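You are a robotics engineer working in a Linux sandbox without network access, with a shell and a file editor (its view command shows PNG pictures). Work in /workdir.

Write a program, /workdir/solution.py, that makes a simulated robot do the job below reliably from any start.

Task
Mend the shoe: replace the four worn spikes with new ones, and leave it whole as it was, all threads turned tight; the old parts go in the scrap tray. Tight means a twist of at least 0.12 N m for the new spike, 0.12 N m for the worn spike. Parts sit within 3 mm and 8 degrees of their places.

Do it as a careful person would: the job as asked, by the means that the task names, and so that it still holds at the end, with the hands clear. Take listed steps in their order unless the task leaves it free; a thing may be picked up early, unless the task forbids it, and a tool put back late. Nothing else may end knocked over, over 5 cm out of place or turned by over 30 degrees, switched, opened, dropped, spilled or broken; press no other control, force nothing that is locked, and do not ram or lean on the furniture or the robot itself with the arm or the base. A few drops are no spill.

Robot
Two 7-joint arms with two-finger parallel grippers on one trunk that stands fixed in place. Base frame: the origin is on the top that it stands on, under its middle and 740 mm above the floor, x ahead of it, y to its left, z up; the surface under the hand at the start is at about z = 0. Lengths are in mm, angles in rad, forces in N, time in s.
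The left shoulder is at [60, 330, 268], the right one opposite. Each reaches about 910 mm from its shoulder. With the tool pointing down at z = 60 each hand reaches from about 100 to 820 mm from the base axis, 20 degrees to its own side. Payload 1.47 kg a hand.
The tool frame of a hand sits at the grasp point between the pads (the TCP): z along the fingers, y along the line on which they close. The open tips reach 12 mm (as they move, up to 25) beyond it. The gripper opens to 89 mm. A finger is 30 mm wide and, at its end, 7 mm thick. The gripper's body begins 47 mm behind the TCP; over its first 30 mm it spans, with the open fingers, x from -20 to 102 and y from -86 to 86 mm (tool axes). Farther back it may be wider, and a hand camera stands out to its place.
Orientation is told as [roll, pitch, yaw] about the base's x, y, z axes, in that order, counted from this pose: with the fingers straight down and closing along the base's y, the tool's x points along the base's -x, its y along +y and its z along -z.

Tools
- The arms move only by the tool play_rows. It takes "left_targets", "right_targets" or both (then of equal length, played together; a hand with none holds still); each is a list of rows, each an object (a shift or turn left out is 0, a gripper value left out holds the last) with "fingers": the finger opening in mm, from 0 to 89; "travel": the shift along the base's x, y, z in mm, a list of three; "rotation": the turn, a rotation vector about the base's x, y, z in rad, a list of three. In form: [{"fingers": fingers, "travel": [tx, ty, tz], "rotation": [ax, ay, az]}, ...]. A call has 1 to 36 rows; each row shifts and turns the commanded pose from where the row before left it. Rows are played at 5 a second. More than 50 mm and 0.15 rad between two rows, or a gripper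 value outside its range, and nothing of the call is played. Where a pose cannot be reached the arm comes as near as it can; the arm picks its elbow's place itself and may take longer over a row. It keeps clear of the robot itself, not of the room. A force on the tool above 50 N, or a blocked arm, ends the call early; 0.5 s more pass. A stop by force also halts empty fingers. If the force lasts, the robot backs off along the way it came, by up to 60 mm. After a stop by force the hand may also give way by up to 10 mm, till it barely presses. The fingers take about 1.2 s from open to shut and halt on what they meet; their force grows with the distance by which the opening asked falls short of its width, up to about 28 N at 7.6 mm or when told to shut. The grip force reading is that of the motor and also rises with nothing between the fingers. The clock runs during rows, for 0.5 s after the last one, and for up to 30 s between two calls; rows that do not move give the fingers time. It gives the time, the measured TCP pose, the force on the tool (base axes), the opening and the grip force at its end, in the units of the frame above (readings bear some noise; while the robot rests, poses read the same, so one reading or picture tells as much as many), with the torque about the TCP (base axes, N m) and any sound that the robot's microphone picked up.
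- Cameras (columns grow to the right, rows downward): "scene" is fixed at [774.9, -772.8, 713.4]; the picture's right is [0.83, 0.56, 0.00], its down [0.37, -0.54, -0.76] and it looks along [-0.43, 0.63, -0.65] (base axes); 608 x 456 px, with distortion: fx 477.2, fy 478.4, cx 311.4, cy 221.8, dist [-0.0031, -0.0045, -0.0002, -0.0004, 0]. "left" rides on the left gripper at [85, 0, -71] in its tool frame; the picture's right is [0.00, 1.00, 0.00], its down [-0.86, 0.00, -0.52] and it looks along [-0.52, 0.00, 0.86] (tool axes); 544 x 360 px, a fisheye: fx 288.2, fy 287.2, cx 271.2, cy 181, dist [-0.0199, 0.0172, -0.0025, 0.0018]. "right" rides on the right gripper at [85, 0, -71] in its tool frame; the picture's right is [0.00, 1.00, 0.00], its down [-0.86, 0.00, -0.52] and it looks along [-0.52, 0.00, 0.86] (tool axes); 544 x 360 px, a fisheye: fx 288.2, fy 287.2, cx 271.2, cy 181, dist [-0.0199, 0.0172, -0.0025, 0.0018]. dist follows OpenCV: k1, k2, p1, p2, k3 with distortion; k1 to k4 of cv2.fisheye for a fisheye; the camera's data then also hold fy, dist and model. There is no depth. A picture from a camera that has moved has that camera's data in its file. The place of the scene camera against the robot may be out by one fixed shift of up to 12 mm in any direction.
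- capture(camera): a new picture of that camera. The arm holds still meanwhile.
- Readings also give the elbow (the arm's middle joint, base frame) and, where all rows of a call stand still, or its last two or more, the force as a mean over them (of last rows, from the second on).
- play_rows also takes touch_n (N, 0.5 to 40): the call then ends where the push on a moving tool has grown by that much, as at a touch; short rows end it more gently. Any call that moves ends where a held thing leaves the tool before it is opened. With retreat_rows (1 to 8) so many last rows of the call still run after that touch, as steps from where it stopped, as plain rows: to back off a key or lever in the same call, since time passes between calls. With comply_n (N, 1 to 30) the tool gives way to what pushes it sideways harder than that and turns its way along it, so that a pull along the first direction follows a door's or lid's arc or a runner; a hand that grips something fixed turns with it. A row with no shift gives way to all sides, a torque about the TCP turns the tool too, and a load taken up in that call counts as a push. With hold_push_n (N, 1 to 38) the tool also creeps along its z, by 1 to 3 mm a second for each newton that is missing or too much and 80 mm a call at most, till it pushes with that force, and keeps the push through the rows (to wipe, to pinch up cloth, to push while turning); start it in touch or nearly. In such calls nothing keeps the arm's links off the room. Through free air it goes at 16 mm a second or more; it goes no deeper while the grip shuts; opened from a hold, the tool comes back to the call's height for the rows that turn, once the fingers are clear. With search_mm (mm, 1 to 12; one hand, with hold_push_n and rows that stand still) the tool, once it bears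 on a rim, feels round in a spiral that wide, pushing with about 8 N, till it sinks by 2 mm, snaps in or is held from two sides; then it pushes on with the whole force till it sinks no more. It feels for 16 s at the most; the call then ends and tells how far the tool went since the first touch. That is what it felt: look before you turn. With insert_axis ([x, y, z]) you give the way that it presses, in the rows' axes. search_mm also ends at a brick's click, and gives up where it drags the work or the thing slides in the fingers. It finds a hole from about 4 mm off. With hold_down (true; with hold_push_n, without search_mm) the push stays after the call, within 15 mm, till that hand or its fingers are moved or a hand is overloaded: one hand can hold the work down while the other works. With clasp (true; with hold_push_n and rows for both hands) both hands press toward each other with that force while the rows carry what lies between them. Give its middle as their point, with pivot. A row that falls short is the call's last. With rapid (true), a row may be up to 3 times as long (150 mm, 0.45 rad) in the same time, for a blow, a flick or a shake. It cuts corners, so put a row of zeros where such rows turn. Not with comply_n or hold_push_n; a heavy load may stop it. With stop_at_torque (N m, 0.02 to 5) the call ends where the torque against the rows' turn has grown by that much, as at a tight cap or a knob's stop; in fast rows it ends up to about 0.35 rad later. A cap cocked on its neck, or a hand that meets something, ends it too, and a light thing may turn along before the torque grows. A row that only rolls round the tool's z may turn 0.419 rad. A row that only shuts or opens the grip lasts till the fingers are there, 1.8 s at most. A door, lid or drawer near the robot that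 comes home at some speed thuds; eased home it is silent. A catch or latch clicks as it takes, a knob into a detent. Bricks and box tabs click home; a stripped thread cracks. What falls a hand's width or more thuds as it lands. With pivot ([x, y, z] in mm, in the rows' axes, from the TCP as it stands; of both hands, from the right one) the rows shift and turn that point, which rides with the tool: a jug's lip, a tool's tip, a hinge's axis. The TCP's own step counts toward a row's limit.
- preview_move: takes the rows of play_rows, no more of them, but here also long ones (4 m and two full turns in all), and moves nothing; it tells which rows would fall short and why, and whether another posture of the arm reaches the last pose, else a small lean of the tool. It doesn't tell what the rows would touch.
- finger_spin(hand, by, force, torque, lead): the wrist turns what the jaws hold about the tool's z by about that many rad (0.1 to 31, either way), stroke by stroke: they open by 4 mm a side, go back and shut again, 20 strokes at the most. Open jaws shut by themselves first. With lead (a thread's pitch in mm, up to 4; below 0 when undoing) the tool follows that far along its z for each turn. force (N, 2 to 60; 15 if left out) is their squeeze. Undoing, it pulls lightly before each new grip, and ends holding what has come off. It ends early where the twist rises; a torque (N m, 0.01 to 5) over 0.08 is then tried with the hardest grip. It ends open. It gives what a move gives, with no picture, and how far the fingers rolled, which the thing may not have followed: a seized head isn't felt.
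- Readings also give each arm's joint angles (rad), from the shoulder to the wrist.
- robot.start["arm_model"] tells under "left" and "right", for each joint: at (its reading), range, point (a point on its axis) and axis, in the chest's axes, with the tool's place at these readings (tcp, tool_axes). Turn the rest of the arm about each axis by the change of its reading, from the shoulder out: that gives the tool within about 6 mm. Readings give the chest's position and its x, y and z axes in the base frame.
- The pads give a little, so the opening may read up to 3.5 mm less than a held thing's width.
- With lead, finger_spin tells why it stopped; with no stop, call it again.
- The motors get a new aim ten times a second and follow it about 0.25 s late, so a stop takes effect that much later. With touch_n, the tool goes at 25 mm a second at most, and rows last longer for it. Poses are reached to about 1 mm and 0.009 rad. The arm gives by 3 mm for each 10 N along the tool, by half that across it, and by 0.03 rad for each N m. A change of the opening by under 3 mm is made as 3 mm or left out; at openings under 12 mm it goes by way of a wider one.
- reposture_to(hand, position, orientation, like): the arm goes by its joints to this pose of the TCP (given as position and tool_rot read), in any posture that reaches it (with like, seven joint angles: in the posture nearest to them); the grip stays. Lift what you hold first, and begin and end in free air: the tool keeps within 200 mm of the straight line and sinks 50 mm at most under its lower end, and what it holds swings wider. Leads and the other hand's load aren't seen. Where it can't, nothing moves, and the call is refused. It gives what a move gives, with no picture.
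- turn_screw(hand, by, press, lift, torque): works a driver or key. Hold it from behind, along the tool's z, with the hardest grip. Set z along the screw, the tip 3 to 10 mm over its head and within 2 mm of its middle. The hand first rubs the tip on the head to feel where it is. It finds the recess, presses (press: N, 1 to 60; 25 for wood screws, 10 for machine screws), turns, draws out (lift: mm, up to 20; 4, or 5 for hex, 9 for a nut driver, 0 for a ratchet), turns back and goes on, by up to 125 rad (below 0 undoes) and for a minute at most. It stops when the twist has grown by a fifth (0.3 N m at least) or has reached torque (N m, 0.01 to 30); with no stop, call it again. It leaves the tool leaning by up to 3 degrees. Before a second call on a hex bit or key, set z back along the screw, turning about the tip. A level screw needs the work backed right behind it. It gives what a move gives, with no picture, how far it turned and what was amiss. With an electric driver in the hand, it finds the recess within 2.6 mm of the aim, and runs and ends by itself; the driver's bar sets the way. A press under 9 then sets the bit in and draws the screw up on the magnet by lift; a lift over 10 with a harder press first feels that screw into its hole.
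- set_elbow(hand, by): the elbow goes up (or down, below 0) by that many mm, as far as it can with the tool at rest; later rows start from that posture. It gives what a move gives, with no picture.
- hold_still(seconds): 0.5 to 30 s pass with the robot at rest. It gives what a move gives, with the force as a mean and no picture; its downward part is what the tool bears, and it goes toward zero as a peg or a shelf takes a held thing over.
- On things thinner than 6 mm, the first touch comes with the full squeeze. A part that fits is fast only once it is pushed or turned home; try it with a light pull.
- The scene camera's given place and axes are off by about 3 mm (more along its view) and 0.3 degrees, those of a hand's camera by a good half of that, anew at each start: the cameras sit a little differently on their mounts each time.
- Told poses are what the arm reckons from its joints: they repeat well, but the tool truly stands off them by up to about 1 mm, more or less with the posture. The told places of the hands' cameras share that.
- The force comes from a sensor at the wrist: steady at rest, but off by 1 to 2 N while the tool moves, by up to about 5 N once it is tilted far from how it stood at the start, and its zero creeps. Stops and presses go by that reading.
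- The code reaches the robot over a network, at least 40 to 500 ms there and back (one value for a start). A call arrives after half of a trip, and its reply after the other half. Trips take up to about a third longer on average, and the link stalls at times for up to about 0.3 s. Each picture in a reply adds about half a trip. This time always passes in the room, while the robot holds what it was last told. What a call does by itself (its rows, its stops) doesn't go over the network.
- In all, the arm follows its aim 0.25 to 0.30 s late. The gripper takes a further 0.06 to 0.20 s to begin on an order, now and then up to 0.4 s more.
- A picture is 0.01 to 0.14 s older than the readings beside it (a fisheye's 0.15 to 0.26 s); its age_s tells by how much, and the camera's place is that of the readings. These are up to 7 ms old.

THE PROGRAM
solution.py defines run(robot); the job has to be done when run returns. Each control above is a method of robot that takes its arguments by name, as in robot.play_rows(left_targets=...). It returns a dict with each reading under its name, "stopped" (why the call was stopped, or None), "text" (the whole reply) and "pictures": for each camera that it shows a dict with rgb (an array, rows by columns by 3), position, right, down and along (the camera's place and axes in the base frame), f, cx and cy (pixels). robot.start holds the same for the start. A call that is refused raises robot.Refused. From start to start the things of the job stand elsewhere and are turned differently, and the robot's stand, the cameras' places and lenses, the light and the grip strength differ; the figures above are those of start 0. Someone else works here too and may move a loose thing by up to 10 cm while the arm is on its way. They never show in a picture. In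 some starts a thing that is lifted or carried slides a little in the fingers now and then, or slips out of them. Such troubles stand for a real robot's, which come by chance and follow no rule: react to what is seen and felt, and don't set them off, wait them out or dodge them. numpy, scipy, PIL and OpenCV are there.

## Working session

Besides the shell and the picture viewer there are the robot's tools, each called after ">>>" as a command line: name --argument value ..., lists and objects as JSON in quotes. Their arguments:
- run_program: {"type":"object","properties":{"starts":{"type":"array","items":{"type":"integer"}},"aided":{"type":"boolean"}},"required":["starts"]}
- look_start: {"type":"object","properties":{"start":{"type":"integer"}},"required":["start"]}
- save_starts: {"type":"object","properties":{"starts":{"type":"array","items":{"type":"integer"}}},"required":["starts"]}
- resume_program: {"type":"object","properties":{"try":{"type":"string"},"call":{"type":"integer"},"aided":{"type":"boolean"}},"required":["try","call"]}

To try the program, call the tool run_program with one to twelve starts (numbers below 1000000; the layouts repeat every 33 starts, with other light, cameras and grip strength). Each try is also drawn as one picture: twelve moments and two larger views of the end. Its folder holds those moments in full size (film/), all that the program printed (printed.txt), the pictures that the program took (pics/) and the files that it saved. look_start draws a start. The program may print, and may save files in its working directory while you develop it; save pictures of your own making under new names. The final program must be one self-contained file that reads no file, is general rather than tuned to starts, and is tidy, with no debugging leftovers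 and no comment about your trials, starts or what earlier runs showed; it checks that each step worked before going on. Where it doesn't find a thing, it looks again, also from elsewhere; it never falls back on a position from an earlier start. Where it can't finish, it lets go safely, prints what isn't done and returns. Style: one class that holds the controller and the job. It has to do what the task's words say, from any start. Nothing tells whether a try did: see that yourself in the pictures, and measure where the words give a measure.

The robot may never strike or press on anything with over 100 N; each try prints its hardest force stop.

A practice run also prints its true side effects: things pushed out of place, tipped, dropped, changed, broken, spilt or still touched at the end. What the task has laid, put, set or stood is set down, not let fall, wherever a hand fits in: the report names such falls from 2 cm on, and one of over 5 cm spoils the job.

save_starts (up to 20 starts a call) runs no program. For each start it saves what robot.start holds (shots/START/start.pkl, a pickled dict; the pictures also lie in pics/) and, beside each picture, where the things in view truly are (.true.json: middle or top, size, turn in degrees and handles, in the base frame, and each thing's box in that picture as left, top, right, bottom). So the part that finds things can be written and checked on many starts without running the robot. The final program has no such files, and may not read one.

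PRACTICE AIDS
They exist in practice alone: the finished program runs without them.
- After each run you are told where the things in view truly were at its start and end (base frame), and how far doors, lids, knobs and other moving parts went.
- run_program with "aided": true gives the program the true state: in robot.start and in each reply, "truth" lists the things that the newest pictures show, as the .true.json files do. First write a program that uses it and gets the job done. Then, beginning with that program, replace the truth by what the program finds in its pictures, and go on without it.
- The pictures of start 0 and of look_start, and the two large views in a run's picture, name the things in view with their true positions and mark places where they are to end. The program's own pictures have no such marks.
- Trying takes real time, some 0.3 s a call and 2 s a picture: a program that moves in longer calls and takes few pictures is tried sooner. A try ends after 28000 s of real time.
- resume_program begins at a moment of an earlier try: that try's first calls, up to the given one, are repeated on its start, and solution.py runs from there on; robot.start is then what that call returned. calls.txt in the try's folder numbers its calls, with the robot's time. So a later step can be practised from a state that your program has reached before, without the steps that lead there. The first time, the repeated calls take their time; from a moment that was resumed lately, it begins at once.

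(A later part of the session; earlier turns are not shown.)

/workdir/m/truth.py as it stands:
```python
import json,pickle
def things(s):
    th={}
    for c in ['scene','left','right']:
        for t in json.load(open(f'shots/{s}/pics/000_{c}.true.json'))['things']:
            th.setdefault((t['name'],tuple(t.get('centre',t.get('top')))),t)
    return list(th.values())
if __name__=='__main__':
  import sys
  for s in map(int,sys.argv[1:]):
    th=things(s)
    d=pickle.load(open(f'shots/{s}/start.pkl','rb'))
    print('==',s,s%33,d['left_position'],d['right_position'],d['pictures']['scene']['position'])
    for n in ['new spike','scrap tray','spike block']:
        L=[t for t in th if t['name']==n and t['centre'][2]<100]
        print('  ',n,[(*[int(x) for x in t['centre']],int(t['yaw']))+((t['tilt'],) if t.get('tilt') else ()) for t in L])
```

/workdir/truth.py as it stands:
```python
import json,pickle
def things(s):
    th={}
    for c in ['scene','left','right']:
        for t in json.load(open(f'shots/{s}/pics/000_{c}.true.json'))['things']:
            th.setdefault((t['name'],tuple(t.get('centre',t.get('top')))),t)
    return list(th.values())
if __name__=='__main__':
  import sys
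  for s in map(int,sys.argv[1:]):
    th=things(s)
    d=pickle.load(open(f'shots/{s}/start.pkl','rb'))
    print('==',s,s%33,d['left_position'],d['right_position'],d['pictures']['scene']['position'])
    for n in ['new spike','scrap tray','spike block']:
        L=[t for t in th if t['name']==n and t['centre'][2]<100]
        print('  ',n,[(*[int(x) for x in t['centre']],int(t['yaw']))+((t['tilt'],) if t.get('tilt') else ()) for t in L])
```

```bash
cd /workdir; cat src/e_job.py
```

```text
    # ------------------------------------------------------------------------------------------ handling

    def fetch(self, kind, hands):
        """Find a loose spike and pick it up."""
        self.search(lambda: self.loose[kind], f"a loose {kind} spike")
        here = self.tool()[:3, 3] if self.last_place is None else self.last_place
        misses = lambda point: sum(distance(point, place) < 30 for place in self.missed)
        near = min(self.loose[kind], key=lambda point: 400 * misses(point) + distance(point, here))
        self.missed.append(near)
        views = [self.look_at(near, hands={hand: price / 2 for hand, price in hands.items()})]
        spike = self.locate(kind, near, views)
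        while len(views) < 3 and (spike.misfit > 0.13 or len(views) < 2 and tilt(spike.pose) > 0.2):
            views.append(self.look_at(spike.pose[:3, 3], unlike=views))
            spike = self.locate(kind, spike.pose[:3, 3], views)
        for _ in range(3):
            if spike.misfit > 0.35:
                self.forget(kind, spike.pose[:3, 3])
                raise RuntimeError("what lies there doesn't look like a spike")
            self.target = spike.pose[:3, 3]
            plan = self.go(self.plan(grips(kind, spike.pose, spike.floor), hands))
            self.move(backed(plan.pose, HOVER))
            views = views[-2:] + [self.look()]
            before, spike = spike.pose, self.locate(kind, spike.pose[:3, 3], views)
            grip = shifted(plan.pose, spike.pose[:3, 3] - before[:3, 3])
            agreed = distance(spike.pose[:3, 3], before[:3, 3]) < 6 and distance(spike.pose[:3, 2], before[:3, 2]) < 0.3
            if agreed and spike.misfit < 0.35 and self.hand_spare(grip[None])[0] > -8:
                self.pick_up(kind, spike.pose, grip)
                self.missed.pop()
                return
            self.withdraw()
        raise RuntimeError("the views of the spike don't agree")

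    def forget(self, kind, place):
        self.loose[kind] = [point for point in self.loose[kind] if distance(point, place) > 10]

    def pick_up(self, kind, spike, grip):
        self.move(backed(grip, 20), exact=True)
        if self.feel_toward(grip, 5) and distance(self.tool()[:3, 3], grip[:3, 3]) > 1.5:
            raise RuntimeError("a finger met something beside the spike")
        self.shut()
        inside = np.linalg.inv(self.tool()) @ spike
        inside[1, 3] = 0
        self.held, self.last_place = Record(kind=kind, inside=inside), None
        self.forget(kind, spike[:3, 3])
        self.withdraw()
        if kind == "new":
            self.look_in_hand()

    def plan_put_down(self, spots, floor):
        """Plans to set the held spike down at one of the spots, each a point with its price."""
        options = []
        for price, pitch, height in put_downs(self.held.kind, self.held.inside)[:6]:
            for yaw in np.arange(12) * np.pi / 6:
                tool = tool_pose((0, 0, floor + height), yaw, pitch)
                ahead = (tool @ self.held.inside)[:3, 3]
                options += [Record(pose=shifted(tool, (spot - ahead) * (1, 1, 0)), price=price + extra) for spot, extra in spots]
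        return self.plan(options, {self.hand: 0})

    def put_down(self, pose):
        """Lower the held spike till it touches, let go, and draw back."""
        self.move(shifted(pose, 14 * UP))
        if not self.feel_toward(shifted(pose, -18 * UP)):
            raise RuntimeError("the spike met no floor")
        if self.tool()[2, 3] > pose[2, 3] + 9:
            raise RuntimeError("something is in the way of the spike")
        self.last_place = (self.tool() @ self.held.inside)[:3, 3]
        if self.held.kind == "new":
            self.loose["new"].append(self.last_place)
        self.release()
        self.move(backed(self.tool(), 20))
        self.withdraw()

    def set_aside(self, takers=HANDS):
        """Set the held spike on an open part of the bench, as upright as can be, to be gripped anew."""
        spots = carry(self.shoe, [(x, y, 0) for x in range(-500, 450, 35) for y in range(-300, 400, 35)])
        far = lambda solids: np.min([outline_distance(spots, solid) for solid in solids], axis=0)
        tall = np.concatenate([placed([*SHOE, *KEEP_OUT], self.shoe), STAND,
                               [(*arm.shoulder[:2], 0, 0, 0, 90, 0, 0) for arm in self.arms.values()]])
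        room = np.min([far(tall) - 100, 2 * (far(self.solids()) - 50), -far(placed(BENCH, self.shoe)) - 90], axis=0)
        stretch = lambda hand: np.abs(distance(spots[:, :2], self.arms[hand].shoulder[:2]) - 420)
        stretch = np.maximum(stretch(self.hand), np.min([stretch(hand) for hand in takers], axis=0))
        prices = crowding(room / 4) + (stretch / 170) ** 2 + distance(spots, self.tool()[:3, 3]) / 400
        best = [index for index in np.argsort(prices) if room[index] > 0][:10]
        self.put_down(self.go(self.plan_put_down([(spots[index], prices[index]) for index in best], 0)).pose)

    def scrap(self):
        """Lay the held worn spike in the tray."""
        for _ in range(4):
            self.search(lambda: self.boxes["tray"] is not None, "the scrap tray")
            tray = self.boxes["tray"]
            spots = [np.array([x, y, 0]) for x in range(-54, 55, 18) for y in range(-32, 33, 16)]
            nearest = lambda spot: min([distance(spot[:2], other[:2]) for other in self.scrapped], default=99)
            spots = [(carry(tray, spot), max(0, 45 - nearest(spot)) / 4) for spot in spots]
            plans = self.plan_put_down(spots, TRAY_FLOOR)
            if not plans:
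                self.set_aside([hand for hand in HANDS if hand != self.hand])
                raise RuntimeError("this hand can't get into the tray")
            plan = self.go(plans)
            self.look()
            now = self.boxes["tray"]
            if now is not None and distance(now[:3, 3], tray[:3, 3]) < 12 and self.hand_spare(plan.pose[None])[0] > -4:
                self.put_down(plan.pose)
                strays = self.strays()
                self.look()
                if self.strays() == strays and TRAY_FLOOR in self.floors(self.last_place):
                    self.scrapped.append(carry(np.linalg.inv(self.boxes["tray"]), self.last_place))
                return
        raise RuntimeError("the tray doesn't stay where it was seen")

    # ------------------------------------------------------------------------------------------ screwing

    def plan_at_socket(self, socket, direction, hands):
        """Plans to turn a spike in a socket: direction 1 undoes, -1 does up. Short strokes are the last resort."""
        place = self.socket_at(socket, SEATED + TIP - 0.5)
        options = [Record(pose=tool_pose(place, yaw), price=0) for yaw in np.arange(24) * np.pi / 12]
        return self.plan(options, hands, direction * STROKE) or self.plan(options, hands, direction * STROKE / 2)

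    def over_socket(self, socket, plan, height):
        """The plan's pose, brought over the socket as it was last seen."""
        return shifted(plan.pose, self.socket_at(socket, height) - plan.pose[:3, 3])

    def roll_back(self, pose):
        """Turn the tool back to where a stroke begins."""
        angle = wrapped(heading(pose) - heading(self.tool()))
        if abs(angle) > 0.1:
            self.twist(angle, 0.3)

    def straddle(self, socket, plan):
        """Lower the open fingers round a spike till they touch the sole; returns the pose in which to grip it."""
        self.move(self.over_socket(socket, plan, SOLE + TIP + 12), exact=True)
        touched = self.feel_toward(self.over_socket(socket, plan, SOLE + TIP - 7))
        height = self.tool()[2, 3]
        if not touched or height > SOLE + TIP + 2.5:
            raise RuntimeError("the fingers didn't come down on the sole")
        return self.over_socket(socket, plan, height + 3.5)

    def grip_at(self, home):
        self.roll_back(home)
        if distance(self.tool()[:3, 3], home[:3, 3]) > 1:
            self.move(home, exact=True)
        self.shut()

    def lifts_off(self):
        """Pull lightly; tells whether the gripped spike came along. If not, the pull is eased again."""
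        height = self.tool()[2, 3]
        self.play([{"travel": [0, 0, 1.3]}] * 3)
        if self.tool()[2, 3] - height > 2.2 and self.readings[self.hand + "_grip_width"] > 17:
            return True
        self.play([{"travel": [0, 0, -3.9]}, {"fingers": OPEN}])
        return False

    def unscrew(self, socket, kind):
        plan = self.go(self.plan_at_socket(socket, 1, dict.fromkeys(self.able[socket], 0)))
        self.look()
        home = self.straddle(socket, plan)
        for _ in range(int(7 * np.pi / plan.sweep)):
            self.grip_at(home)
            self.twist(plan.sweep, 0.2)
            if self.lifts_off():
                self.state[socket] = "empty"
                self.held = Record(kind=kind, inside=pose_at((0, 0, TIP - BITE - 1), (np.pi, 0, 0)))
                self.move(shifted(self.tool(), 16 * UP))
                self.withdraw()
                return
        raise RuntimeError("the spike doesn't come out")

    def insert(self, socket):
        """Start the held new spike in its thread, or set it down for a better grip."""
        if self.hand not in self.able[socket] or not upright_in(self.held.inside):
            return self.set_aside(self.able[socket])
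        plan = self.go(self.plan_at_socket(socket, -1, {self.hand: 0}))
        for _ in range(3):
            self.move(self.over_socket(socket, plan, SOLE + self.held.inside[2, 3] + STEM_END + 14))
            self.look_in_hand()
            if not upright_in(self.held.inside):
                break
            if self.start_thread(socket, plan):
                self.state[socket], self.turned[socket] = "started", -plan.sweep
                return self.tighten(socket, plan)
            self.move(shifted(self.tool(), 10 * UP))
            self.roll_back(plan.pose)
        self.withdraw()
        self.set_aside(self.able[socket])
        raise RuntimeError("the new spike didn't start in its thread")

    def start_thread(self, socket, plan):
        """Feel the stem into the socket and turn it under a light push; lets go if it then holds against a pull."""
        stem = carry(plan.pose @ self.held.inside, -STEM_END * UP)
        mouth = shifted(plan.pose, self.socket_at(socket, SOLE) - stem)
        self.move(shifted(mouth, 8 * UP), exact=True)
        if not self.feel_toward(shifted(mouth, -8 * UP)):
            return False
        self.play([{}] * 2, hold_push_n=8, search_mm=5)
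        pivot = (self.socket_at(socket) - self.tool()[:3, 3]) * (1, 1, 0)
        self.play([{"travel": [0, 0, -1.5]}])
        self.twist(plan.sweep, 0.14, pivot=(pivot * (np.linalg.norm(pivot) > 1.5)).tolist())
        self.play([{"travel": [0, 0, 1.0]}])
        return not self.lifts_off()

    def tighten(self, socket, plan=None):
        """Screw a started spike home: briskly till it is snug, then with a new grip slowly up to the full twist."""
        if plan is None:
            plan = self.go(self.plan_at_socket(socket, -1, dict.fromkeys(self.able[socket], 0)))
            self.look()
        else:
            self.move(shifted(self.tool(), 5 * UP))
            self.roll_back(plan.pose)
        home, snug, tight = self.straddle(socket, plan), False, False
        while not tight and self.turned[socket] < 7 * np.pi:
            self.grip_at(home)
            begun = heading(self.tool())
            if snug:
                tight, snug = self.twist(-0.9, 0.03, stop_at_torque=TIGHT), False
            else:
                snug = self.twist(plan.sweep, 0.14, stop_at_torque=SNUG)
            self.turned[socket] += wrapped(begun - heading(self.tool()))
            self.release()
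        self.state[socket] = "tight" if tight and self.turned[socket] > LEAST_TURN else "amiss"
        self.move(shifted(self.tool(), 20 * UP))
        self.withdraw()
        if self.state[socket] == "amiss":
            raise RuntimeError("the new spike jams early" if tight else "the new spike turns and doesn't get tight")

    # ------------------------------------------------------------------------------------------- the job

    def find_shoe(self):
        """Place the shoe by the pattern of its spikes; if it is hidden, turn the hands' cameras round."""
        views = [read_picture(camera, picture, np.eye(4)) for camera, picture in self.robot.start["pictures"].items()]
        for self.hand in HANDS * 4:
            score, shoe = max((match_sole(view) for view in views), key=lambda match: match[0])
            if score > 5.5:
                self.shoe = shoe
                for view in views:
                    self.study(view)
                return
            arm = self.arms[self.hand]
            self.play([{"rotation": [0, 0, -np.copysign(0.2, arm.axes[6, 2] * arm.at[6])]}] * 5)
            views = [self.capture(self.hand), self.capture("scene")]
        raise RuntimeError("the shoe is nowhere to be seen")

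    def inspect_sole(self, hands, least):
        """Look at the sole from several sides, till a spike has been seen in each socket that should hold one."""
        self.seen, views = {}, []
        filled = [socket for socket in range(len(SOCKETS)) if self.state.get(socket) != "empty"]
        while len(views) < 6:
            unseen = [socket for socket in filled if socket not in self.seen]
            if len(views) >= least and not unseen:
                break
            middle = np.mean([self.socket_at(socket) for socket in unseen or filled], axis=0)
            views.append(self.look_at(middle, unlike=views, ranges=(230, 280), hands=hands))

    def prepare(self):
        if self.shoe is None:
            self.find_shoe()
        for self.hand in HANDS:
            self.release()
            self.park()
        for socket in range(len(SOCKETS)):
            self.able[socket] = [hand for hand in HANDS
                                 if self.plan_at_socket(socket, 1, {hand: 0}) and self.plan_at_socket(socket, -1, {hand: 0})]
        lead = max(HANDS, key=lambda hand: (sum(hand in hands for hands in self.able.values()),
                                            -abs(distance(self.socket_at(3)[:2], self.arms[hand].shoulder[:2]) - 430)))
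        self.inspect_sole({lead: 0}, 3)
        if len(self.seen) < len(SOCKETS):
            raise RuntimeError("some of the shoe's spikes can't be made out")
        self.state = {socket: "worn" if kind == "worn" else "sound" for socket, kind in sorted(self.seen.items())}
        self.worn = [socket for socket, state in self.state.items() if state == "worn"]

    def strays(self):
        """How many worn spikes are out of the shoe, and neither in the hand nor known to be in the tray."""
        out = sum(self.state[socket] != "worn" for socket in self.worn)
        return max(0, out - len(self.scrapped) - bool(self.held and self.held.kind == "worn"))

    def recover_stray(self):
        self.search(lambda: self.loose["worn"] or not self.strays(), "a worn spike")
        if self.strays():
            self.fetch("worn", self.free_hands())

    def steps(self):
        """What can be done now, most urgent first: (name, action, how often it may be tried)."""
        sockets = lambda wanted: [socket for socket, state in self.state.items() if state == wanted]
        if not self.state:
            yield "getting ready", self.prepare, 3
        elif self.held and self.held.kind == "worn":
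            yield f"laying worn spike {len(self.scrapped) + 1} in the tray", self.scrap, 8
        elif self.held:
            for socket in sockets("empty"):
                yield f"starting a new spike in socket {socket + 1}", partial(self.insert, socket), 14
        else:
            for socket in sockets("started"):
                yield f"tightening the spike in socket {socket + 1}", partial(self.tighten, socket), 4
            for socket in sockets("amiss"):
                yield f"taking the new spike out of socket {socket + 1}", partial(self.unscrew, socket, "new"), 3
            if self.strays():
                yield f"finding worn spike {len(self.scrapped) + 1}", self.recover_stray, 6
            for socket in sockets("empty"):
                hands = {hand: 2.5 * (hand not in self.able[socket]) for hand in HANDS}
                yield f"fetching a new spike for socket {socket + 1}", partial(self.fetch, "new", hands), 16
            for socket in sockets("worn"):
                yield f"unscrewing the worn spike in socket {socket + 1}", partial(self.unscrew, socket, "worn"), 4
        if self.held:
            yield "setting the spike down", self.set_aside, 6

    def attempt(self, name, action):
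        print(f"{name.capitalize()}.")
        self.variety = min(0.05 + 0.6 * self.failures[name] + 0.2 * max(0, self.tries[name] - 3), 2)
        self.tries[name] += 1
        try:
            action()
        except (RuntimeError, self.robot.Refused) as trouble:
            print(f"  That failed: {trouble}.")
            self.failures[name] += 1
            self.back_off()
        self.target = None

    def back_off(self):
        """After a failure: let go of what is fast, draw back, and see how things stand."""
        for _ in range(2 if self.shoe is not None else 0):
            try:
                if not self.held:
                    self.release()
                self.withdraw()
                self.look("scene")
                self.look()
                return
            except (RuntimeError, self.robot.Refused) as trouble:
                print(f"  While backing off: {trouble}.")

    def finish(self):
        if self.held:
            self.set_aside()
        self.inspect_sole(self.free_hands(), 1)
        self.park()

    def report(self):
        left = [f"socket {socket + 1} is {state}" for socket, state in self.state.items() if state not in ("tight", "sound")]
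        left += [f"no new spike is seen in socket {socket + 1}" for socket, state in self.state.items()
                 if state == "tight" and self.seen.get(socket) != "new"]
        left += [f"{self.strays()} worn spike(s) not seen in the tray"] if self.strays() else []
        left += [] if self.state else ["the shoe was not inspected"]
        print("Not done: " + "; ".join(left) + "." if left else
              f"Done: {len(self.worn)} spikes replaced and tight, the worn ones are in the tray.")

    def work(self):
        while step := next((step for step in self.steps() if self.tries[step[0]] < step[2]), None):
            self.attempt(*step[:2])
        if self.state:
            self.attempt("checking the sole", self.finish)
        self.report()


def run(robot):
    Cobbler(robot).work()
```

```bash
cd /workdir; cat src/b_vision.py; cat src/dev.py; cat edit.py build.sh mockall.sh
```

```text
# ------------------------------------------------------------------------------------------------ vision

def project(view, points):
    """Pixels (column, row) of points."""
    x, y, z = np.moveaxis((np.asarray(points, float) - view.pose[:3, 3]) @ view.pose[:3, :3], -1, 0)
    k = view.dist
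    if view.fisheye:
        off = np.hypot(x, y) + 1e-9
        angle = np.arctan2(off, z)
        scale = angle * np.polyval([k[3], k[2], k[1], k[0], 1], angle ** 2) / off
    else:
        z = np.maximum(z, 1)
        scale = np.polyval([k[4], k[1], k[0], 1], np.minimum((x ** 2 + y ** 2) / z ** 2, 2)) / z
    return np.stack([view.matrix[0, 2] + view.matrix[0, 0] * x * scale,
                     view.matrix[1, 2] + view.matrix[1, 1] * y * scale], -1)


def rays(view, pixels):
    undistort = cv2.fisheye.undistortPoints if view.fisheye else cv2.undistortPoints
    flat = undistort(np.array(pixels, float).reshape(-1, 1, 2), view.matrix, view.dist).reshape(-1, 2)
    return (unit(np.c_[flat, np.ones(len(flat))]) @ view.pose[:3, :3].T).reshape(*np.shape(pixels)[:-1], 3)


def at_height(view, pixels, height):
    """Where the pixels' rays come down to a height; very far away if they don't."""
    ways, origin = rays(view, pixels), view.pose[:3, 3]
    return origin + ways * ((height - origin[2]) / np.minimum(ways[..., 2:], -1e-3))


def in_frame(view, points, border):
    pixels = project(view, points)
    return np.all((pixels >= border) & (pixels < np.array(view.size) - border), axis=-1)


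def coarse_pixels(view):
    return np.stack(np.meshgrid(*(np.arange(1.5, length, 4) for length in view.size)), -1)


def full_size(view, coarse):
    return cv2.resize(coarse.astype(np.float32), view.size, interpolation=cv2.INTER_LINEAR)


def read_picture(camera, picture, correction):
    """A view: the camera's data, and masks of the colours once the bench has been made grey."""
    told = pose_at(picture["position"])
    told[:3, :3] = np.transpose([picture["right"], picture["down"], picture["along"]])
    matrix = np.array([[picture["f"], 0, picture["cx"]], [0, picture.get("fy", picture["f"]), picture["cy"]], [0, 0, 1]])
    fisheye = picture.get("model") == "fisheye"
    view = Record(camera=camera, told=told, pose=told @ correction, matrix=matrix, fisheye=fisheye,
                  dist=np.array(picture.get("dist", np.zeros(5)), float), size=picture["rgb"].shape[1::-1])
    image = cv2.GaussianBlur(picture["rgb"].astype(np.float32) / 255, (0, 0), 0.6)
    _, saturation, value = cv2.split(cv2.cvtColor(image, cv2.COLOR_RGB2HSV))
    nearby = distance(at_height(view, coarse_pixels(view), 0), (300, 0, 0)) < 700
    grey = (saturation < 0.3) & (value > 0.15) & (value < 0.9) & (full_size(view, nearby) > 0.5)
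    if grey.sum() > 2000:
        image /= np.median(image[grey] / image[grey].mean(1, keepdims=True), axis=0)
    hue, saturation, value = cv2.split(cv2.cvtColor(image, cv2.COLOR_RGB2HSV))
    hue = (hue + 180) % 360 - 180
    by_light = partial(np.interp, value, (0.05, 0.1, 0.17, 0.3, 0.5))  # shadow makes colours deeper and redder
    leather = (hue > 19) & (saturation < 0.69) & (value < 0.58)
    orange = ((hue > by_light((4, 6.5, 9, 10.5, 10.5))) & (hue < by_light((18, 19, 21, 23, 26))) & ~leather
              & (saturation > by_light((0.75, 0.68, 0.6, 0.56, 0.56))) & (value > 0.03))
    tan = (hue > 24) & (hue < 47) & (saturation > by_light((0.5, 0.43, 0.36, 0.28, 0.25))) & (value > 0.05) & ~orange
    red = (hue > -12) & (hue <= 10.5) & (saturation > 0.3) & (value > 0.1) & ~orange
    clean = lambda mask: cv2.medianBlur(mask.astype(np.uint8), 3) > 0
    view.masks = {"new": clean(orange), "worn": clean(tan), "block": clean(tan), "tray": clean(red)}
    return view


def blobs(view, mask, height):
    """The patches of a mask as (point at that height, area in square mm across the line of sight)."""
    _, _, stats, centres = cv2.connectedComponentsWithStats(mask.astype(np.uint8))
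    kept = np.flatnonzero(stats[1:, cv2.CC_STAT_AREA] >= 12) + 1
    if not len(kept):
        return []
    centres = centres[kept]
    points, middle = at_height(view, centres, height), rays(view, centres)
    spread = np.linalg.norm(np.cross(rays(view, centres + (1, 0)) - middle, rays(view, centres + (0, 1)) - middle), axis=1)
    return list(zip(points, stats[kept, cv2.CC_STAT_AREA] * spread * distance(points, view.pose[:3, 3]) ** 2))


def shape_of(kind):
    """Convex parts whose union is the thing's coloured body, and a spike's metal stem."""
    def drum(radius, bottom, top):
        return [(radius * np.cos(a), radius * np.sin(a), z) for a in np.arange(16) * np.pi / 8 for z in (bottom, top)]

    stem = []
    if kind in PRONG_TOP:
        prong = [(r, side * half, z) for side in (1, -1)
                 for z, half, radii in ((0, 3.4, (7.5, 12.2)), (PRONG_TOP[kind], 2.3, (9.2, 12.2))) for r in radii]
        parts = [drum(12, -2.5, 2.5)] + [carry(pose_at(turn=k * np.pi / 3 * UP), prong) for k in range(6)]
        stem = drum(3.5, -STEM_END, -2.5)
    else:
        half = np.array(TRAY_SIZE if kind == "tray" else BLOCK_SIZE) / 2
        parts = [[half * corner for corner in product((-1, -0.5, 0, 0.5, 1), (-1, -0.5, 0, 0.5, 1), (-1, 1))]]
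    ends = np.cumsum([0] + [len(part) for part in parts])
    return Record(points=np.array([point for part in parts + [stem] for point in part]),
                  parts=[slice(a, b) for a, b in zip(ends, ends[1:])], stem=slice(ends[-1], None) if stem else None)


SHAPES = {kind: shape_of(kind) for kind in ("new", "worn", "tray", "block")}


def lowest_point(kind, pose):
    return carry(pose, SHAPES[kind].points)[:, 2].min()


def cut_patch(view, kind, pose, known):
    """The part of a view round a thing, scaled to a handy size; known masks the pixels that count."""
    pixels = project(view, carry(pose, SHAPES[kind].points))
    pad = 0.3 * np.ptp(pixels, axis=0).max() + 3
    left, top = np.clip(pixels.min(0) - pad, 0, np.array(view.size) - 4).astype(int)
    right, bottom = np.clip(pixels.max(0) + pad, (left + 4, top + 4), view.size).astype(int)
    size = np.maximum(np.array([right - left, bottom - top]) * 64 // max(right - left, bottom - top, 40), 4)
    crop = lambda mask: cv2.resize(mask[top:bottom, left:right].astype(np.float32), size, interpolation=cv2.INTER_AREA)
    return Record(view=view, corner=np.array([left, top]), zoom=size / (right - left, bottom - top), size=size,
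                  seen=crop(view.masks[kind]), known=crop(known) > 0.9)


def silhouette(patch, kind, pose, swell=1.0):
    shape, fine = SHAPES[kind], 4
    pixels = project(patch.view, carry(pose, shape.points * swell))
    pixels = np.clip(((pixels + 0.5 - patch.corner) * patch.zoom * fine - 0.5) * 8, -1e5, 1e5).astype(np.int32)
    canvas = np.zeros(patch.size[::-1] * fine, np.uint8)
    for part in shape.parts:
        cv2.fillConvexPoly(canvas, cv2.convexHull(pixels[part]), 255, shift=3)
    if shape.stem and (patch.view.pose[:3, 3] - pose[:3, 3]) @ pose[:3, 2] < 0:
        cv2.fillConvexPoly(canvas, cv2.convexHull(pixels[shape.stem]), 0, shift=3)
    return cv2.resize(canvas, patch.size, interpolation=cv2.INTER_AREA).astype(np.float32) / 255


def fit_pose(patches, kind, guess, slack, axes=np.eye(3), rounds=8):
    """Move a thing till its silhouettes match; gives the pose and the share that still doesn't match.

    slack tells how far the guess may be off: along the three axes, about them, and about its own z.
    """
    slack = np.append(slack, 0.03)
    free, nudge = np.flatnonzero(slack), np.array([0.5 if kind in PRONG_TOP else 3] * 3 + [0.05] * 4 + [0.02])

    def drawn(change):
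        pose = pose_at(turn=axes @ change[3:6]) @ guess @ pose_at(turn=change[6] * UP)
        pose[:3, 3] = guess[:3, 3] + axes @ change[:3]
        return pose, [silhouette(patch, kind, pose, 1 + change[7]) for patch in patches]

    def errors(change):
        misses = [cv2.GaussianBlur((image - patch.seen) * patch.known, (0, 0), 1.0).ravel()
                  for image, patch in zip(drawn(change)[1], patches)]
        return np.concatenate(misses + [0.7 * change[free] / slack[free]])

    change = np.zeros(8)
    error = errors(change)
    for _ in range(rounds):
        slopes = np.transpose([(errors(change + nudge * (np.arange(8) == k)) - error) / nudge[k] for k in free])
        step = np.zeros(8)
        step[free] = np.linalg.solve(slopes.T @ slopes, -slopes.T @ error)
        trials = [(errors(change + share * step), change + share * step) for share in (2.5, 1, 0.4)]
        better, moved = min(trials, key=lambda trial: trial[0] @ trial[0])
        if better @ better > 0.995 * error @ error:
            break
        error, change = better, moved
    pose, images = drawn(change)
    wrong = sum((np.abs(image - patch.seen) * patch.known).sum() for image, patch in zip(images, patches))
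    whole = sum((np.maximum(image, patch.seen) * patch.known).sum() for image, patch in zip(images, patches))
    return Record(pose=pose, misfit=(wrong + 5) / (whole + 5))


def best_fit(patches, kind, guesses, slack, axes=np.eye(3)):
    """Try every guess briefly and finish the most promising ones."""
    misfit = lambda fit: fit.misfit
    fits = sorted((fit_pose(patches, kind, guess, slack, axes, 3) for guess in guesses), key=misfit)
    return min((fit_pose(patches, kind, fit.pose, slack, axes) for fit in fits[:1 + len(fits) // 12]), key=misfit)


def spun(pose, count=3):
    """A spike's pose with its prongs set in some different ways."""
    return [pose @ pose_at(turn=k * np.pi / 3 / count * UP) for k in range(count)]


def match_sole(view):
    """The shoe's pose that puts most of its sockets under spikes in this view, and their number."""
    found = [(point[:2], kind) for kind in PRONG_TOP for point, area in blobs(view, view.masks[kind], SEATED + 1)
             if 180 < area < 900 and distance(point, 0) < 1200]
    spots = np.array([point for point, _ in found])
    best = (0, None)
    for (a, kind), (b, _) in combinations(found, 2):
        for first, second in permutations(SOCKETS, 2) if kind == "new" else ():
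            if abs(distance(a, b) - distance(first, second)) > 9:
                continue
            turn = np.arctan2(*(b - a)[::-1]) - np.arctan2(*(second - first)[::-1])
            pose = pose_at((*(a + b) / 2, 0), turn * UP) @ pose_at((*-(first + second) / 2, 0))
            misses = distance(carry(pose, np.c_[SOCKETS, np.zeros(8)])[:, None, :2], spots).min(1)
            score = np.maximum(0, 1 - (misses / 12) ** 2).sum()
            if score > best[0]:
                best = (score, pose)
    return best


# ------------------------------------------------------------------------------------ gripping a spike

def upright_in(inside):
    """Whether a spike, posed in the tool frame, is held so that it can be screwed in."""
    return inside[2, 2] < -np.cos(0.2) and abs(inside[0, 3]) < 4 and inside[2, 3] > TIP - BITE - 3


def put_downs(kind, inside):
    """Ways to set a held spike on a floor, best first: (price, the tool's pitch, its height over the floor).

    The price grows with the fall and, for a new spike, with the number of grips that righting it will take.
    """
    righting = np.arctan2(inside[0, 2], -inside[2, 2])
    ways = []
    for pitch in np.append(PITCHES, np.clip(righting, PITCHES.min(), PITCHES.max())):
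        tool = tool_pose((0, 0, 0), 0, pitch)
        spike = tool @ inside
        under_spike, under_pads = -lowest_point(kind, spike), TIP * np.cos(pitch) + 15 * abs(np.sin(pitch)) + 1.5
        price = 0.4 * abs(pitch) + 0.2 * max(0, under_pads - under_spike)
        if kind == "new":
            price += np.interp(np.degrees(tilt(spike)), (0, 12, 22, 55, 75, 104, 120), (0, 1, 3, 3.3, 6, 6.3, 10))
        ways.append((price, pitch, max(under_spike, under_pads)))
    return sorted(ways)


def grips(kind, spike, floor):
    """Ways to take a spike by its rim, priced by what will be left to do with it."""
    lean = np.arctan2(spike[1, 2], spike[0, 2])
    level = abs(spike[2, 2]) > np.cos(0.2)
    groups = [(0, np.arange(24) * np.pi / 12)] if level else [
        (5 * abs(skew), [lean + side + skew]) for side in (0, np.pi) for skew in (0, 0.25, -0.25)]
    options = []
    for (skew_price, yaws), pitch, aside in product(groups, PITCHES, (0, 6, -6)):
        tool = tool_pose((0, 0, 0), yaws[0], pitch)
        bite = BITE + 2 * (1 - (tool[:3, 2] @ spike[:3, 2]) ** 2) * (not level)
        if pitch:
            # Leant over, the pads' lower corner has to stay off the floor, so the spike sits near that corner.
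            limit = (spike[2, 3] - floor - 2 - bite * np.cos(pitch)) / abs(np.sin(pitch)) - 15
            if limit < -12 or aside and np.sign(pitch) * aside > limit:
                continue
            aside = np.sign(pitch) * min(np.sign(pitch) * aside, limit)
        inside = np.linalg.inv(tool) @ spike
        inside[:3, 3] = (aside, 0, TIP - bite)
        rest = 0 if kind == "new" and upright_in(inside) else 2 + put_downs(kind, inside)[0][0]
        for yaw in yaws:
            pose = tool_pose(spike[:3, 3], yaw, pitch) @ pose_at(-inside[:3, 3])
            options.append(Record(pose=pose, price=rest + skew_price + 0.6 * abs(pitch) + 0.04 * abs(aside)))
    return options


def crowding(spare):
    """The price of having only this much room to spare."""
    return 1.5 * np.exp(-np.maximum(spare, 0) / 12)


def joint_way(a, b):
    return np.linalg.norm((b - a) * (1, 1, 1, 1, 0.7, 0.7, 0.4), axis=-1)


# ---- development wrapper ----
import pickle, traceback, inspect
np.set_printoptions(precision=2, suppress=True, linewidth=200)
LOG = open("log.txt", "w")
def log(*a): print(*a, file=LOG, flush=True)

class Tap:
    def __init__(s, robot):
        s.robot, s.start, s.Refused, s.n, s.pics = robot, robot.start, robot.Refused, 0, 0
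        s.f = open("replies.pkl", "wb"); pickle.dump(dict(robot.start), s.f); s.truth = robot.start.get("truth"); s.time = 0
    def __getattr__(s, name):
        def call(**kw):
            s.n += 1
            who = ">".join([f.function for f in inspect.stack(0)[1:6] if f.function not in ("play", "attempt", "work", "wrapped_")][::-1][-3:])
            try:
                o = getattr(s.robot, name)(**kw)
            except s.Refused as e:
                log(s.n, who, name, "REFUSED", e); pickle.dump(("refused", str(e), kw), s.f); s.f.flush(); raise
            pickle.dump((name, kw, dict(o)), s.f); s.f.flush()
            if name == "capture":
                s.truth = o.get("truth"); log(s.n, who, "capture", kw["camera"]); return o
            h = kw.get("hand") or ("left" if "left_targets" in kw else "right")
            rows = kw.get(h + "_targets")
            what = "" if rows is None else "%dx%s" % (len(rows), {k: np.round(v, 2).tolist() for k, v in rows[0].items() if np.any(np.abs(v) > 0.004) or k == "fingers"})
            extra = [l for l in o["text"].split("\n") if l and not l.startswith(("left_", "right_", "chest", "time", "right joints", "left joints", "truth"))]
            s.time = o["time"]
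            log(s.n, who, h[0], what, {k: v for k, v in kw.items() if k not in ("hand", "position", "orientation", "like", h + "_targets")} or "",
                "t", o["time"], "p", o[h + "_position"], "r", o[h + "_tool_rot"], "F", o[h + "_force"], "Tz", o[h + "_torque"][2], "w", o[h + "_grip_width"],
                ("q %s" % o[h + "_joint angles"]) if rows is None else "", [e[:160] for e in extra] or "")
            return o
        return call

def near_truth(c, name, p):
    T = [t for t in (c.robot.truth or []) if t["name"] == name] if not isinstance(c.robot.truth, dict) else [t for t in c.robot.truth["things"] if t["name"] == name]
    if not T: return ""
    t = min(T, key=lambda t: distance(t["centre"], p))
    return "truth %s tilt %s err %s" % (t["centre"], t.get("tilt"), np.array(p) - t["centre"])

def after(name, fn):
    old = getattr(Cobbler, name)
    def wrapped_(c, *a, **k):
        r = old(c, *a, **k); fn(c, r, *a); return r
    setattr(Cobbler, name, wrapped_)

after("study", lambda c, r, v: log("   shoe", c.shoe[:2, 3], "%.2f" % np.degrees(heading(c.shoe)), "".join((c.seen.get(k) or "-")[0] for k in range(8)), len(c.sightings),
      "tray", None if c.boxes["tray"] is None else (c.boxes["tray"][:2, 3], round(np.degrees(heading(c.boxes["tray"])))), "block", None if c.boxes["block"] is None else c.boxes["block"][:2, 3],
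      "new", [p.round().tolist() for p in c.loose["new"]], "worn", [p.round().tolist() for p in c.loose["worn"]], "scr", len(c.scrapped)))
after("locate", lambda c, r, kind, near, views: log("   locate", len(views), r.pose[:3, 3], "tilt %.0f misfit %.3f floor %s" % (np.degrees(tilt(r.pose)), r.misfit, r.floor), near_truth(c, kind + " spike", r.pose[:3, 3])))
after("look_in_hand", lambda c, r: log("   inside", c.held.inside[:3, 3], "axis", c.held.inside[:3, 2], near_truth(c, "new spike", (c.tool() @ c.held.inside)[:3, 3])))
_attempt = Cobbler.attempt
def attempt(c, name, action):
    log("==", name); n = c.failures[name]; _attempt(c, name, action)
    if c.failures[name] > n: log("== FAILED")
Cobbler.attempt = attempt
_print = print
def print(*a, **k):
    if k: return _print(*a, **k)
    _print(*a, file=LOG, flush=True)
    if not str(a[0]).endswith(tuple("%d." % i for i in range(9)) + ("tray.", "ready.", "sole.")) or str(a[0]).startswith(("Done", "Not", " ")): _print(*a)

def run(robot):
    tap = Tap(robot)
    try:
        Cobbler(tap).work()
    except Exception:
        traceback.print_exc(); log(traceback.format_exc())
    _print("sim time", tap.time, "calls", tap.n, "cpu %.0f" % time.process_time())
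import re
def sub(f,a,b,n=1):
    f='src/'+f+'.py'; s=open(f).read(); assert s.count(a)>=1,(f,a); open(f,'w').write(s.replace(a,b) if n==0 else s.replace(a,b,n))
def method(f,name,new):
    f='src/'+f+'.py'; s=open(f).read(); m=re.search(r'    def %s\(self.*?\n(?=\n    def |\n    # ---|\n\ndef |\Z)'%name,s,re.S); assert m,name
    open(f,'w').write(s[:m.start()]+new.strip('\n')+'\n'+s[m.end():])
A,B,C,D,E='a_geometry','b_vision','c_class','d_looking','e_job'
cd /workdir; cat src/a_geometry.py src/b_vision.py src/c_class.py src/d_looking.py src/e_job.py > main.py
if [ "$1" = dev ]; then cat main.py src/dev.py > solution.py; else cp main.py solution.py; fi
cd /workdir; pkill -f mock.py; export OMP_NUM_THREADS=1; cp main.py mock.py cam.py truth.py m/; cd m; out=$1; shift; nohup python mock.py "$@" > ../$out 2>&1 &
```

```bash
cd /workdir; cat mock.py; grep -E "^[0-9]+ " mock2.txt | sort -n
```

```text
"""Kinematic stand-in for the robot: logic and planner tests only."""
import sys,pickle,time,os,traceback,numpy as np,cv2
import main as M
from main import *
from cam import shoepose
from truth import things
np.set_printoptions(precision=2,suppress=True,linewidth=160)
M.time=Record(sleep=lambda s:None)
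class Refused(Exception): pass
class Mock:
    Refused=Refused
    def __init__(s,n,slip=0,moves=0,seed=0):
        s.rng=np.random.default_rng(seed); s.slip=slip; s.moves=moves
        s.start=pickle.load(open(f'shots/{n}/start.pkl','rb')); th=things(n); o,a=shoepose(th)
        s.shoe=pose_at((*o,0),a*UP); s.arms={h:model_arm(s.start,h) for h in HANDS}
        s.q={h:np.array(s.start[h+'_joint angles']) for h in HANDS}; s.w=dict.fromkeys(HANDS,88.8); s.t=0; s.calls=0; s.pics=0
        s.spikes=[]
        for t in th:
            if t['name'] in('new spike','worn spike'):
                c=np.array(t['centre'],float); k=t['name'].split()[0]
                P=pose_at(c,np.radians(t['yaw'])*UP)@pose_at(turn=(np.radians(t.get('tilt',0)),0,0))
                if c[2]>100:
                    i=int(np.argmin(distance(carry(s.shoe,np.c_[SOCKETS,np.zeros(8)])[:,:2],c[:2])))
                    P[:3,3]=carry(s.shoe,(*SOCKETS[i],SEATED)); s.spikes.append(Record(kind=k,pose=P,socket=i,turn=7.,held=None,orig=True))
                else:
                    P[2,3]-=lowest_point(k,P); s.spikes.append(Record(kind=k,pose=P,socket=None,turn=0,held=None,orig=False))
        g=lambda nm,d:next((pose_at(t['centre'],np.radians(t['yaw'])*UP) for t in th if t['name']==nm),s.shoe@pose_at(d))
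        s.box={'tray':g('scrap tray',(-326,-4,15)),'block':g('spike block',(133,-3,8))}
        s.c=Cobbler(s); s.c.shoe=s.shoe; s.c.boxes=s.box; s.minspare=99; s.falls=[]
        s.start=dict(s.start); s.start['pictures']={c:s.render(c,p) for c,p in s.start['pictures'].items()}
    def tool(s,h): return tool_poses(s.arms[h],s.q[h][None])[0]
    def reply(s,stopped=None,text=''):
        r={'stopped':stopped,'text':text,'time':s.t}; s.calls+=1
        for h in HANDS:
            T=s.tool(h); r[h+'_position']=T[:3,3].tolist(); r[h+'_tool_rot']=Rotation.from_matrix((T@FINGERS_DOWN)[:3,:3]).as_euler('xyz').tolist()
            r[h+'_joint angles']=s.q[h].tolist(); r[h+'_grip_width']=s.w[h]; r[h+'_force']=[0,0,0]; r[h+'_torque']=[0,0,0]
        return r
    def render(s,cam,p=None):
        p=dict(p or s.start['pictures'][cam])
        if cam!='scene':
            T=s.tool(cam); p['position']=carry(T,LENS); p['right']=T[:3,:3]@(0,1,0); p['down']=T[:3,:3]@unit(np.array([-.857,0,-.515])); p['along']=T[:3,:3]@unit(np.array([-.515,0,.857]))
        v=read_picture(cam,dict(p,rgb=np.full_like(p['rgb'],128)),np.eye(4)); o=v.pose[:3,3]; F=3
        im=np.full((v.size[1]*F,v.size[0]*F,3),128,np.uint8); items=[]
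        def poly(pts,col,d):
            if ((pts-o)@v.pose[:3,2]).min()>5: items.append((d,pts,col))
        for k,B in s.box.items(): poly(carry(B,SHAPES[k].points),(170,50,45) if k=='tray' else (170,135,95),1e5)
        for x,y,_,_,_,r,b,t in placed(SHOE,s.shoe):
            poly(np.array([(x+r*np.cos(a),y+r*np.sin(a),z) for a in np.arange(16)*np.pi/8 for z in(b,t)]),(50,50,52),9000)
        for sp in s.spikes:
            col=(230,105,50) if sp.kind=='new' else (140,116,85); sh=SHAPES[sp.kind]; pts=carry(sp.pose,sh.points)
            d=distance(sp.pose[:3,3],o)+(10000 if sp.pose[2,3]<100 and not sp.held else 0)
            for part in sh.parts: poly(pts[part],col,d)
            if (o-sp.pose[:3,3])@sp.pose[:3,2]<0: poly(pts[sh.stem],(150,150,150),d-.1)
        for b in np.concatenate([MAST]+[np.c_[ball_centres(s.arms[h],s.q[h][None])[0],s.arms[h].radius] for h in HANDS]):
            if distance(b[:3],o)>b[3]+25:
                w=unit(b[:3]-o); u=unit(np.cross(w,(.3,.5,.8))); n=np.cross(w,u)
                poly(np.array([b[:3]+.9*b[3]*(np.cos(a)*u+np.sin(a)*n) for a in np.arange(12)*np.pi/6]),(30,30,30) if b[3]<26 else (235,235,235),distance(b[:3],o)+(0 if b[2]>100 else 10000))
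        for d,pts,col in sorted(items,key=lambda i:-i[0]):
            cv2.fillConvexPoly(im,cv2.convexHull(np.clip(((project(v,pts)+.5)*F-.5)*8,-1e6,1e6).astype(np.int32)),col,shift=3)
        p['rgb']=cv2.resize(im,v.size,interpolation=cv2.INTER_AREA); return p
    def capture(s,camera):
        s.t+=.5; s.pics+=1; p=s.render(camera)
        if os.environ.get('PICS'): cv2.imwrite(f'v/m{s.pics:03d}.png',p['rgb'][...,::-1])
        return {'pictures':{camera:p}}
    def check(s,h):
        s.c.readings=s.reply(); s.calls-=1; s.c.hand=h; a=s.arms[h]; C=ball_centres(a,s.q[h][None])[0]; m=a.link>=2
        big=m&(a.radius>10)
        d=(np.minimum(np.minimum(solid_distance(C,s.c.solids()),C[:,2]),ball_distance(C,s.c.other_arm(h)))-a.radius)[big].min()
        s.minspare=min(s.minspare,d)
    def inhand(s,h): return next((x for x in s.spikes if x.held and x.held[0]==h),None)
    def floor(s,p): return s.c.floors(p)[0]
    def drop(s,x,wild=False):
        x.held=None
        if x.socket is not None: return
        f=s.floor(x.pose[:3,3]); fall=lowest_point(x.kind,x.pose)-f
        if fall>8: s.falls.append(round(fall))
        t=tilt(x.pose); z=x.pose[:3,2]; ax=unit(np.cross(UP,z)+1e-9)
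        if wild: t=s.rng.uniform(0,np.pi); x.pose[:2,3]+=s.rng.normal(0,40,2); f=s.floor(x.pose[:3,3])
        new=0 if t<np.radians(22) else np.radians(51) if t<np.radians(75) else np.pi/2 if t<np.radians(115) else np.pi
        P=pose_at(turn=ax*(new-tilt(x.pose)))@x.pose; P[:3,3]=x.pose[:3,3]; P[2,3]+=f-lowest_point(x.kind,P); x.pose=P
    def carry_on(s,h):
        x=s.inhand(h)
        if x and x.socket is None:
            x.pose=s.tool(h)@x.held[1]
    def trouble(s,h):
        x=s.inhand(h)
        if x and x.socket is None and s.rng.random()<s.slip: s.w[h]=0; s.drop(x,True); print('   [slip]',x.kind,x.pose[:3,3],np.degrees(tilt(x.pose)))
        if s.moves and s.rng.random()<.05:
            s.moves-=1; x=s.rng.choice([x for x in s.spikes if x.socket is None and not x.held and x.kind=='new'] or [None])
            for _ in range(50):
                if x is None: break
                p=x.pose[:3,3]+np.append(s.rng.uniform(-70,70,2),0)
                if solid_distance(p[None],s.c.solids())[0]>30: x.pose[:3,3]=p; print('   [moved]',p); break
    def reposture_to(s,hand,position,orientation,like):
        a,b=s.q[hand].copy(),np.array(like)+s.rng.normal(0,.008,7)
        b=reach(s.arms[hand],b[None],tool_poses(s.arms[hand],np.array([like])),4)[0][0]
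        for q in np.linspace(a,b,12): s.q[hand]=q; s.check(hand)
        s.t+=1+np.abs(b-a).max()/.85; s.carry_on(hand); s.trouble(hand); return s.reply()
    def contact(s,h,T):
        x=s.inhand(h)
        tips=carry(T,[(a,b*(s.w[h]/2+3.5),TIP) for a in(-15,0,15) for b in(1,-1)])
        if any(p[2]<s.floor(p)-.2 for p in tips): return True
        if x and x.socket is None:
            P=T@x.held[1]; return lowest_point(x.kind,P)<s.floor(P[:3,3])
        return False
    def play_rows(s,left_targets=None,right_targets=None,touch_n=None,stop_at_torque=None,hold_push_n=None,search_mm=None,pivot=None,**kw):
        h='left' if left_targets else 'right'; rows=left_targets or right_targets; s.t+=.8
        if len(rows)>36: raise Refused('too many rows')
        if search_mm:
            x=s.inhand(h); s.t+=4; stem=carry(x.pose,-STEM_END*UP); S=carry(s.shoe,np.c_[SOCKETS,np.full(8,SOLE)]); i=np.argmin(distance(S,stem))
            if distance(S[i,:2],stem[:2])<4.5:
                s.q[h]=reach(s.arms[h],s.q[h][None],shifted(s.tool(h),S[i]-stem-1.7*UP)[None],3)[0][0]; s.carry_on(h); x.socket=int(i); x.turn=0
            return s.reply('it sank')
        for row in rows:
            d,r=np.array(row.get('travel',(0,0,0)),float),np.array(row.get('rotation',(0,0,0)),float); s.t+=.2
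            if np.linalg.norm(d)>50 or np.linalg.norm(r)>(.419 if abs(r[2])>.99*np.linalg.norm(r) else .15): raise Refused('row too long')
            T=s.tool(h); G=pose_at(T[:3,3]+d,r)@shifted(T,-T[:3,3]); x=s.inhand(h)
            if x and x.socket is not None:
                x.turn-=r[2]
                if x.turn>6.7 and stop_at_torque and r[2]<0 and x.turn>6.55+2.4*stop_at_torque: x.turn=min(x.turn,7); return s.reply('torque')
                x.turn=min(x.turn,7)
                x.pose[:3,3]=carry(s.shoe,(*SOCKETS[x.socket],SEATED+(7-max(x.turn,0))*3/6.283))
                if d[2]>.9 and x.turn>.5: continue
                if d[2]>.9: x.socket=None; x.orig=False; x.held=(h,np.linalg.inv(T)@x.pose)
            elif touch_n and s.contact(h,G):
                for k in range(1,11):
                    G=shifted(T,d*k/10)
                    if s.contact(h,G): break
                s.q[h]=reach(s.arms[h],s.q[h][None],G[None],3)[0][0]; s.carry_on(h); return s.reply('touch')
            q,ok=reach(s.arms[h],s.q[h][None],G[None],4)
            if not ok[0] or np.any(q<s.arms[h].limits[0]) or np.any(q>s.arms[h].limits[1]): return s.reply(None,'out of reach')
            s.q[h]=q[0]; s.carry_on(h); s.check(h)
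            if 'fingers' in row:
                s.t+=.6; s.w[h]=row['fingers']
                if row['fingers']>26 and x: s.drop(x)
                elif row['fingers']<20:
                    for x in s.spikes:
                        I=np.linalg.inv(s.tool(h))@x.pose
                        if abs(I[0,3])<19 and abs(I[1,3])<6 and 5<I[2,3]<TIP+3: I[1,3]=0; x.held=(h,I); s.w[h]=24.4; break
        return s.reply()
    def verdict(s):
        ok=all(x.socket is not None and x.turn>6.8 if x.kind=='new' else x.socket is None and not x.held and s.floor(x.pose[:3,3])==TRAY_FLOOR for x in s.spikes)
        return '%s sim %.0fs calls %d pics %d minclear %.1f falls %s'%('OK ' if ok else 'BAD',s.t,s.calls,s.pics,s.minspare,s.falls)
if __name__=='__main__':
    import io,contextlib
    for n in map(int,sys.argv[1:]):
        m=Mock(n,float(os.environ.get('SLIP',0)),int(os.environ.get('MOVES',0)),n+int(os.environ.get('SEED',0))); t=time.time(); buf=io.StringIO()
        with contextlib.redirect_stdout(sys.stdout if os.environ.get('V') else buf):
            try: run(m)
            except Exception: traceback.print_exc(file=sys.stdout)
        print(n,m.verdict(),'cpu %.0fs'%(time.time()-t),flush=True)
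        for l in buf.getvalue().split('\n'):
            if l.startswith((' ','Not','Look','Trace')) or 'Error' in l: print('    ',l,flush=True)
1 OK  sim 603s calls 322 pics 33 minclear 6.9 falls [] cpu 44s
2 OK  sim 636s calls 342 pics 42 minclear 13.7 falls [] cpu 36s
3 OK  sim 584s calls 313 pics 38 minclear 11.4 falls [] cpu 32s
4 OK  sim 610s calls 328 pics 39 minclear 11.4 falls [] cpu 34s
5 OK  sim 686s calls 358 pics 46 minclear -31.0 falls [] cpu 50s
6 OK  sim 657s calls 357 pics 42 minclear 10.9 falls [] cpu 39s
7 BAD sim 711s calls 345 pics 99 minclear 10.6 falls [] cpu 74s
8 OK  sim 636s calls 332 pics 40 minclear 8.5 falls [] cpu 40s
9 OK  sim 585s calls 314 pics 38 minclear 6.6 falls [] cpu 31s
10 OK  sim 638s calls 340 pics 37 minclear 5.6 falls [] cpu 43s
11 OK  sim 665s calls 350 pics 44 minclear 10.6 falls [] cpu 40s
12 OK  sim 589s calls 313 pics 37 minclear 12.8 falls [] cpu 28s
13 BAD sim 615s calls 315 pics 83 minclear 11.6 falls [] cpu 37s
14 OK  sim 596s calls 315 pics 39 minclear 7.9 falls [] cpu 27s
15 OK  sim 719s calls 383 pics 50 minclear 8.2 falls [] cpu 35s
16 OK  sim 583s calls 315 pics 38 minclear 13.5 falls [] cpu 25s
17 OK  sim 592s calls 317 pics 42 minclear 12.9 falls [] cpu 28s
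18 OK  sim 623s calls 331 pics 40 minclear 13.9 falls [] cpu 27s
19 OK  sim 636s calls 337 pics 40 minclear 8.9 falls [] cpu 31s
20 OK  sim 863s calls 447 pics 89 minclear 13.4 falls [] cpu 107s
21 OK  sim 601s calls 321 pics 36 minclear 12.9 falls [] cpu 35s
22 BAD sim 653s calls 330 pics 83 minclear 6.8 falls [] cpu 67s
23 OK  sim 604s calls 322 pics 36 minclear 7.3 falls [] cpu 39s
24 OK  sim 610s calls 326 pics 39 minclear 7.7 falls [] cpu 47s
25 BAD sim 498s calls 251 pics 67 minclear 4.0 falls [] cpu 299s
26 BAD sim 642s calls 328 pics 86 minclear 12.6 falls [] cpu 63s
27 OK  sim 610s calls 322 pics 36 minclear 6.4 falls [] cpu 42s
28 OK  sim 617s calls 330 pics 43 minclear 13.0 falls [] cpu 41s
29 OK  sim 611s calls 329 pics 44 minclear 13.4 falls [] cpu 34s
30 OK  sim 662s calls 349 pics 47 minclear 9.1 falls [] cpu 45s
31 OK  sim 628s calls 340 pics 35 minclear 8.9 falls [] cpu 39s
32 OK  sim 590s calls 315 pics 40 minclear 5.8 falls [] cpu 33s
```

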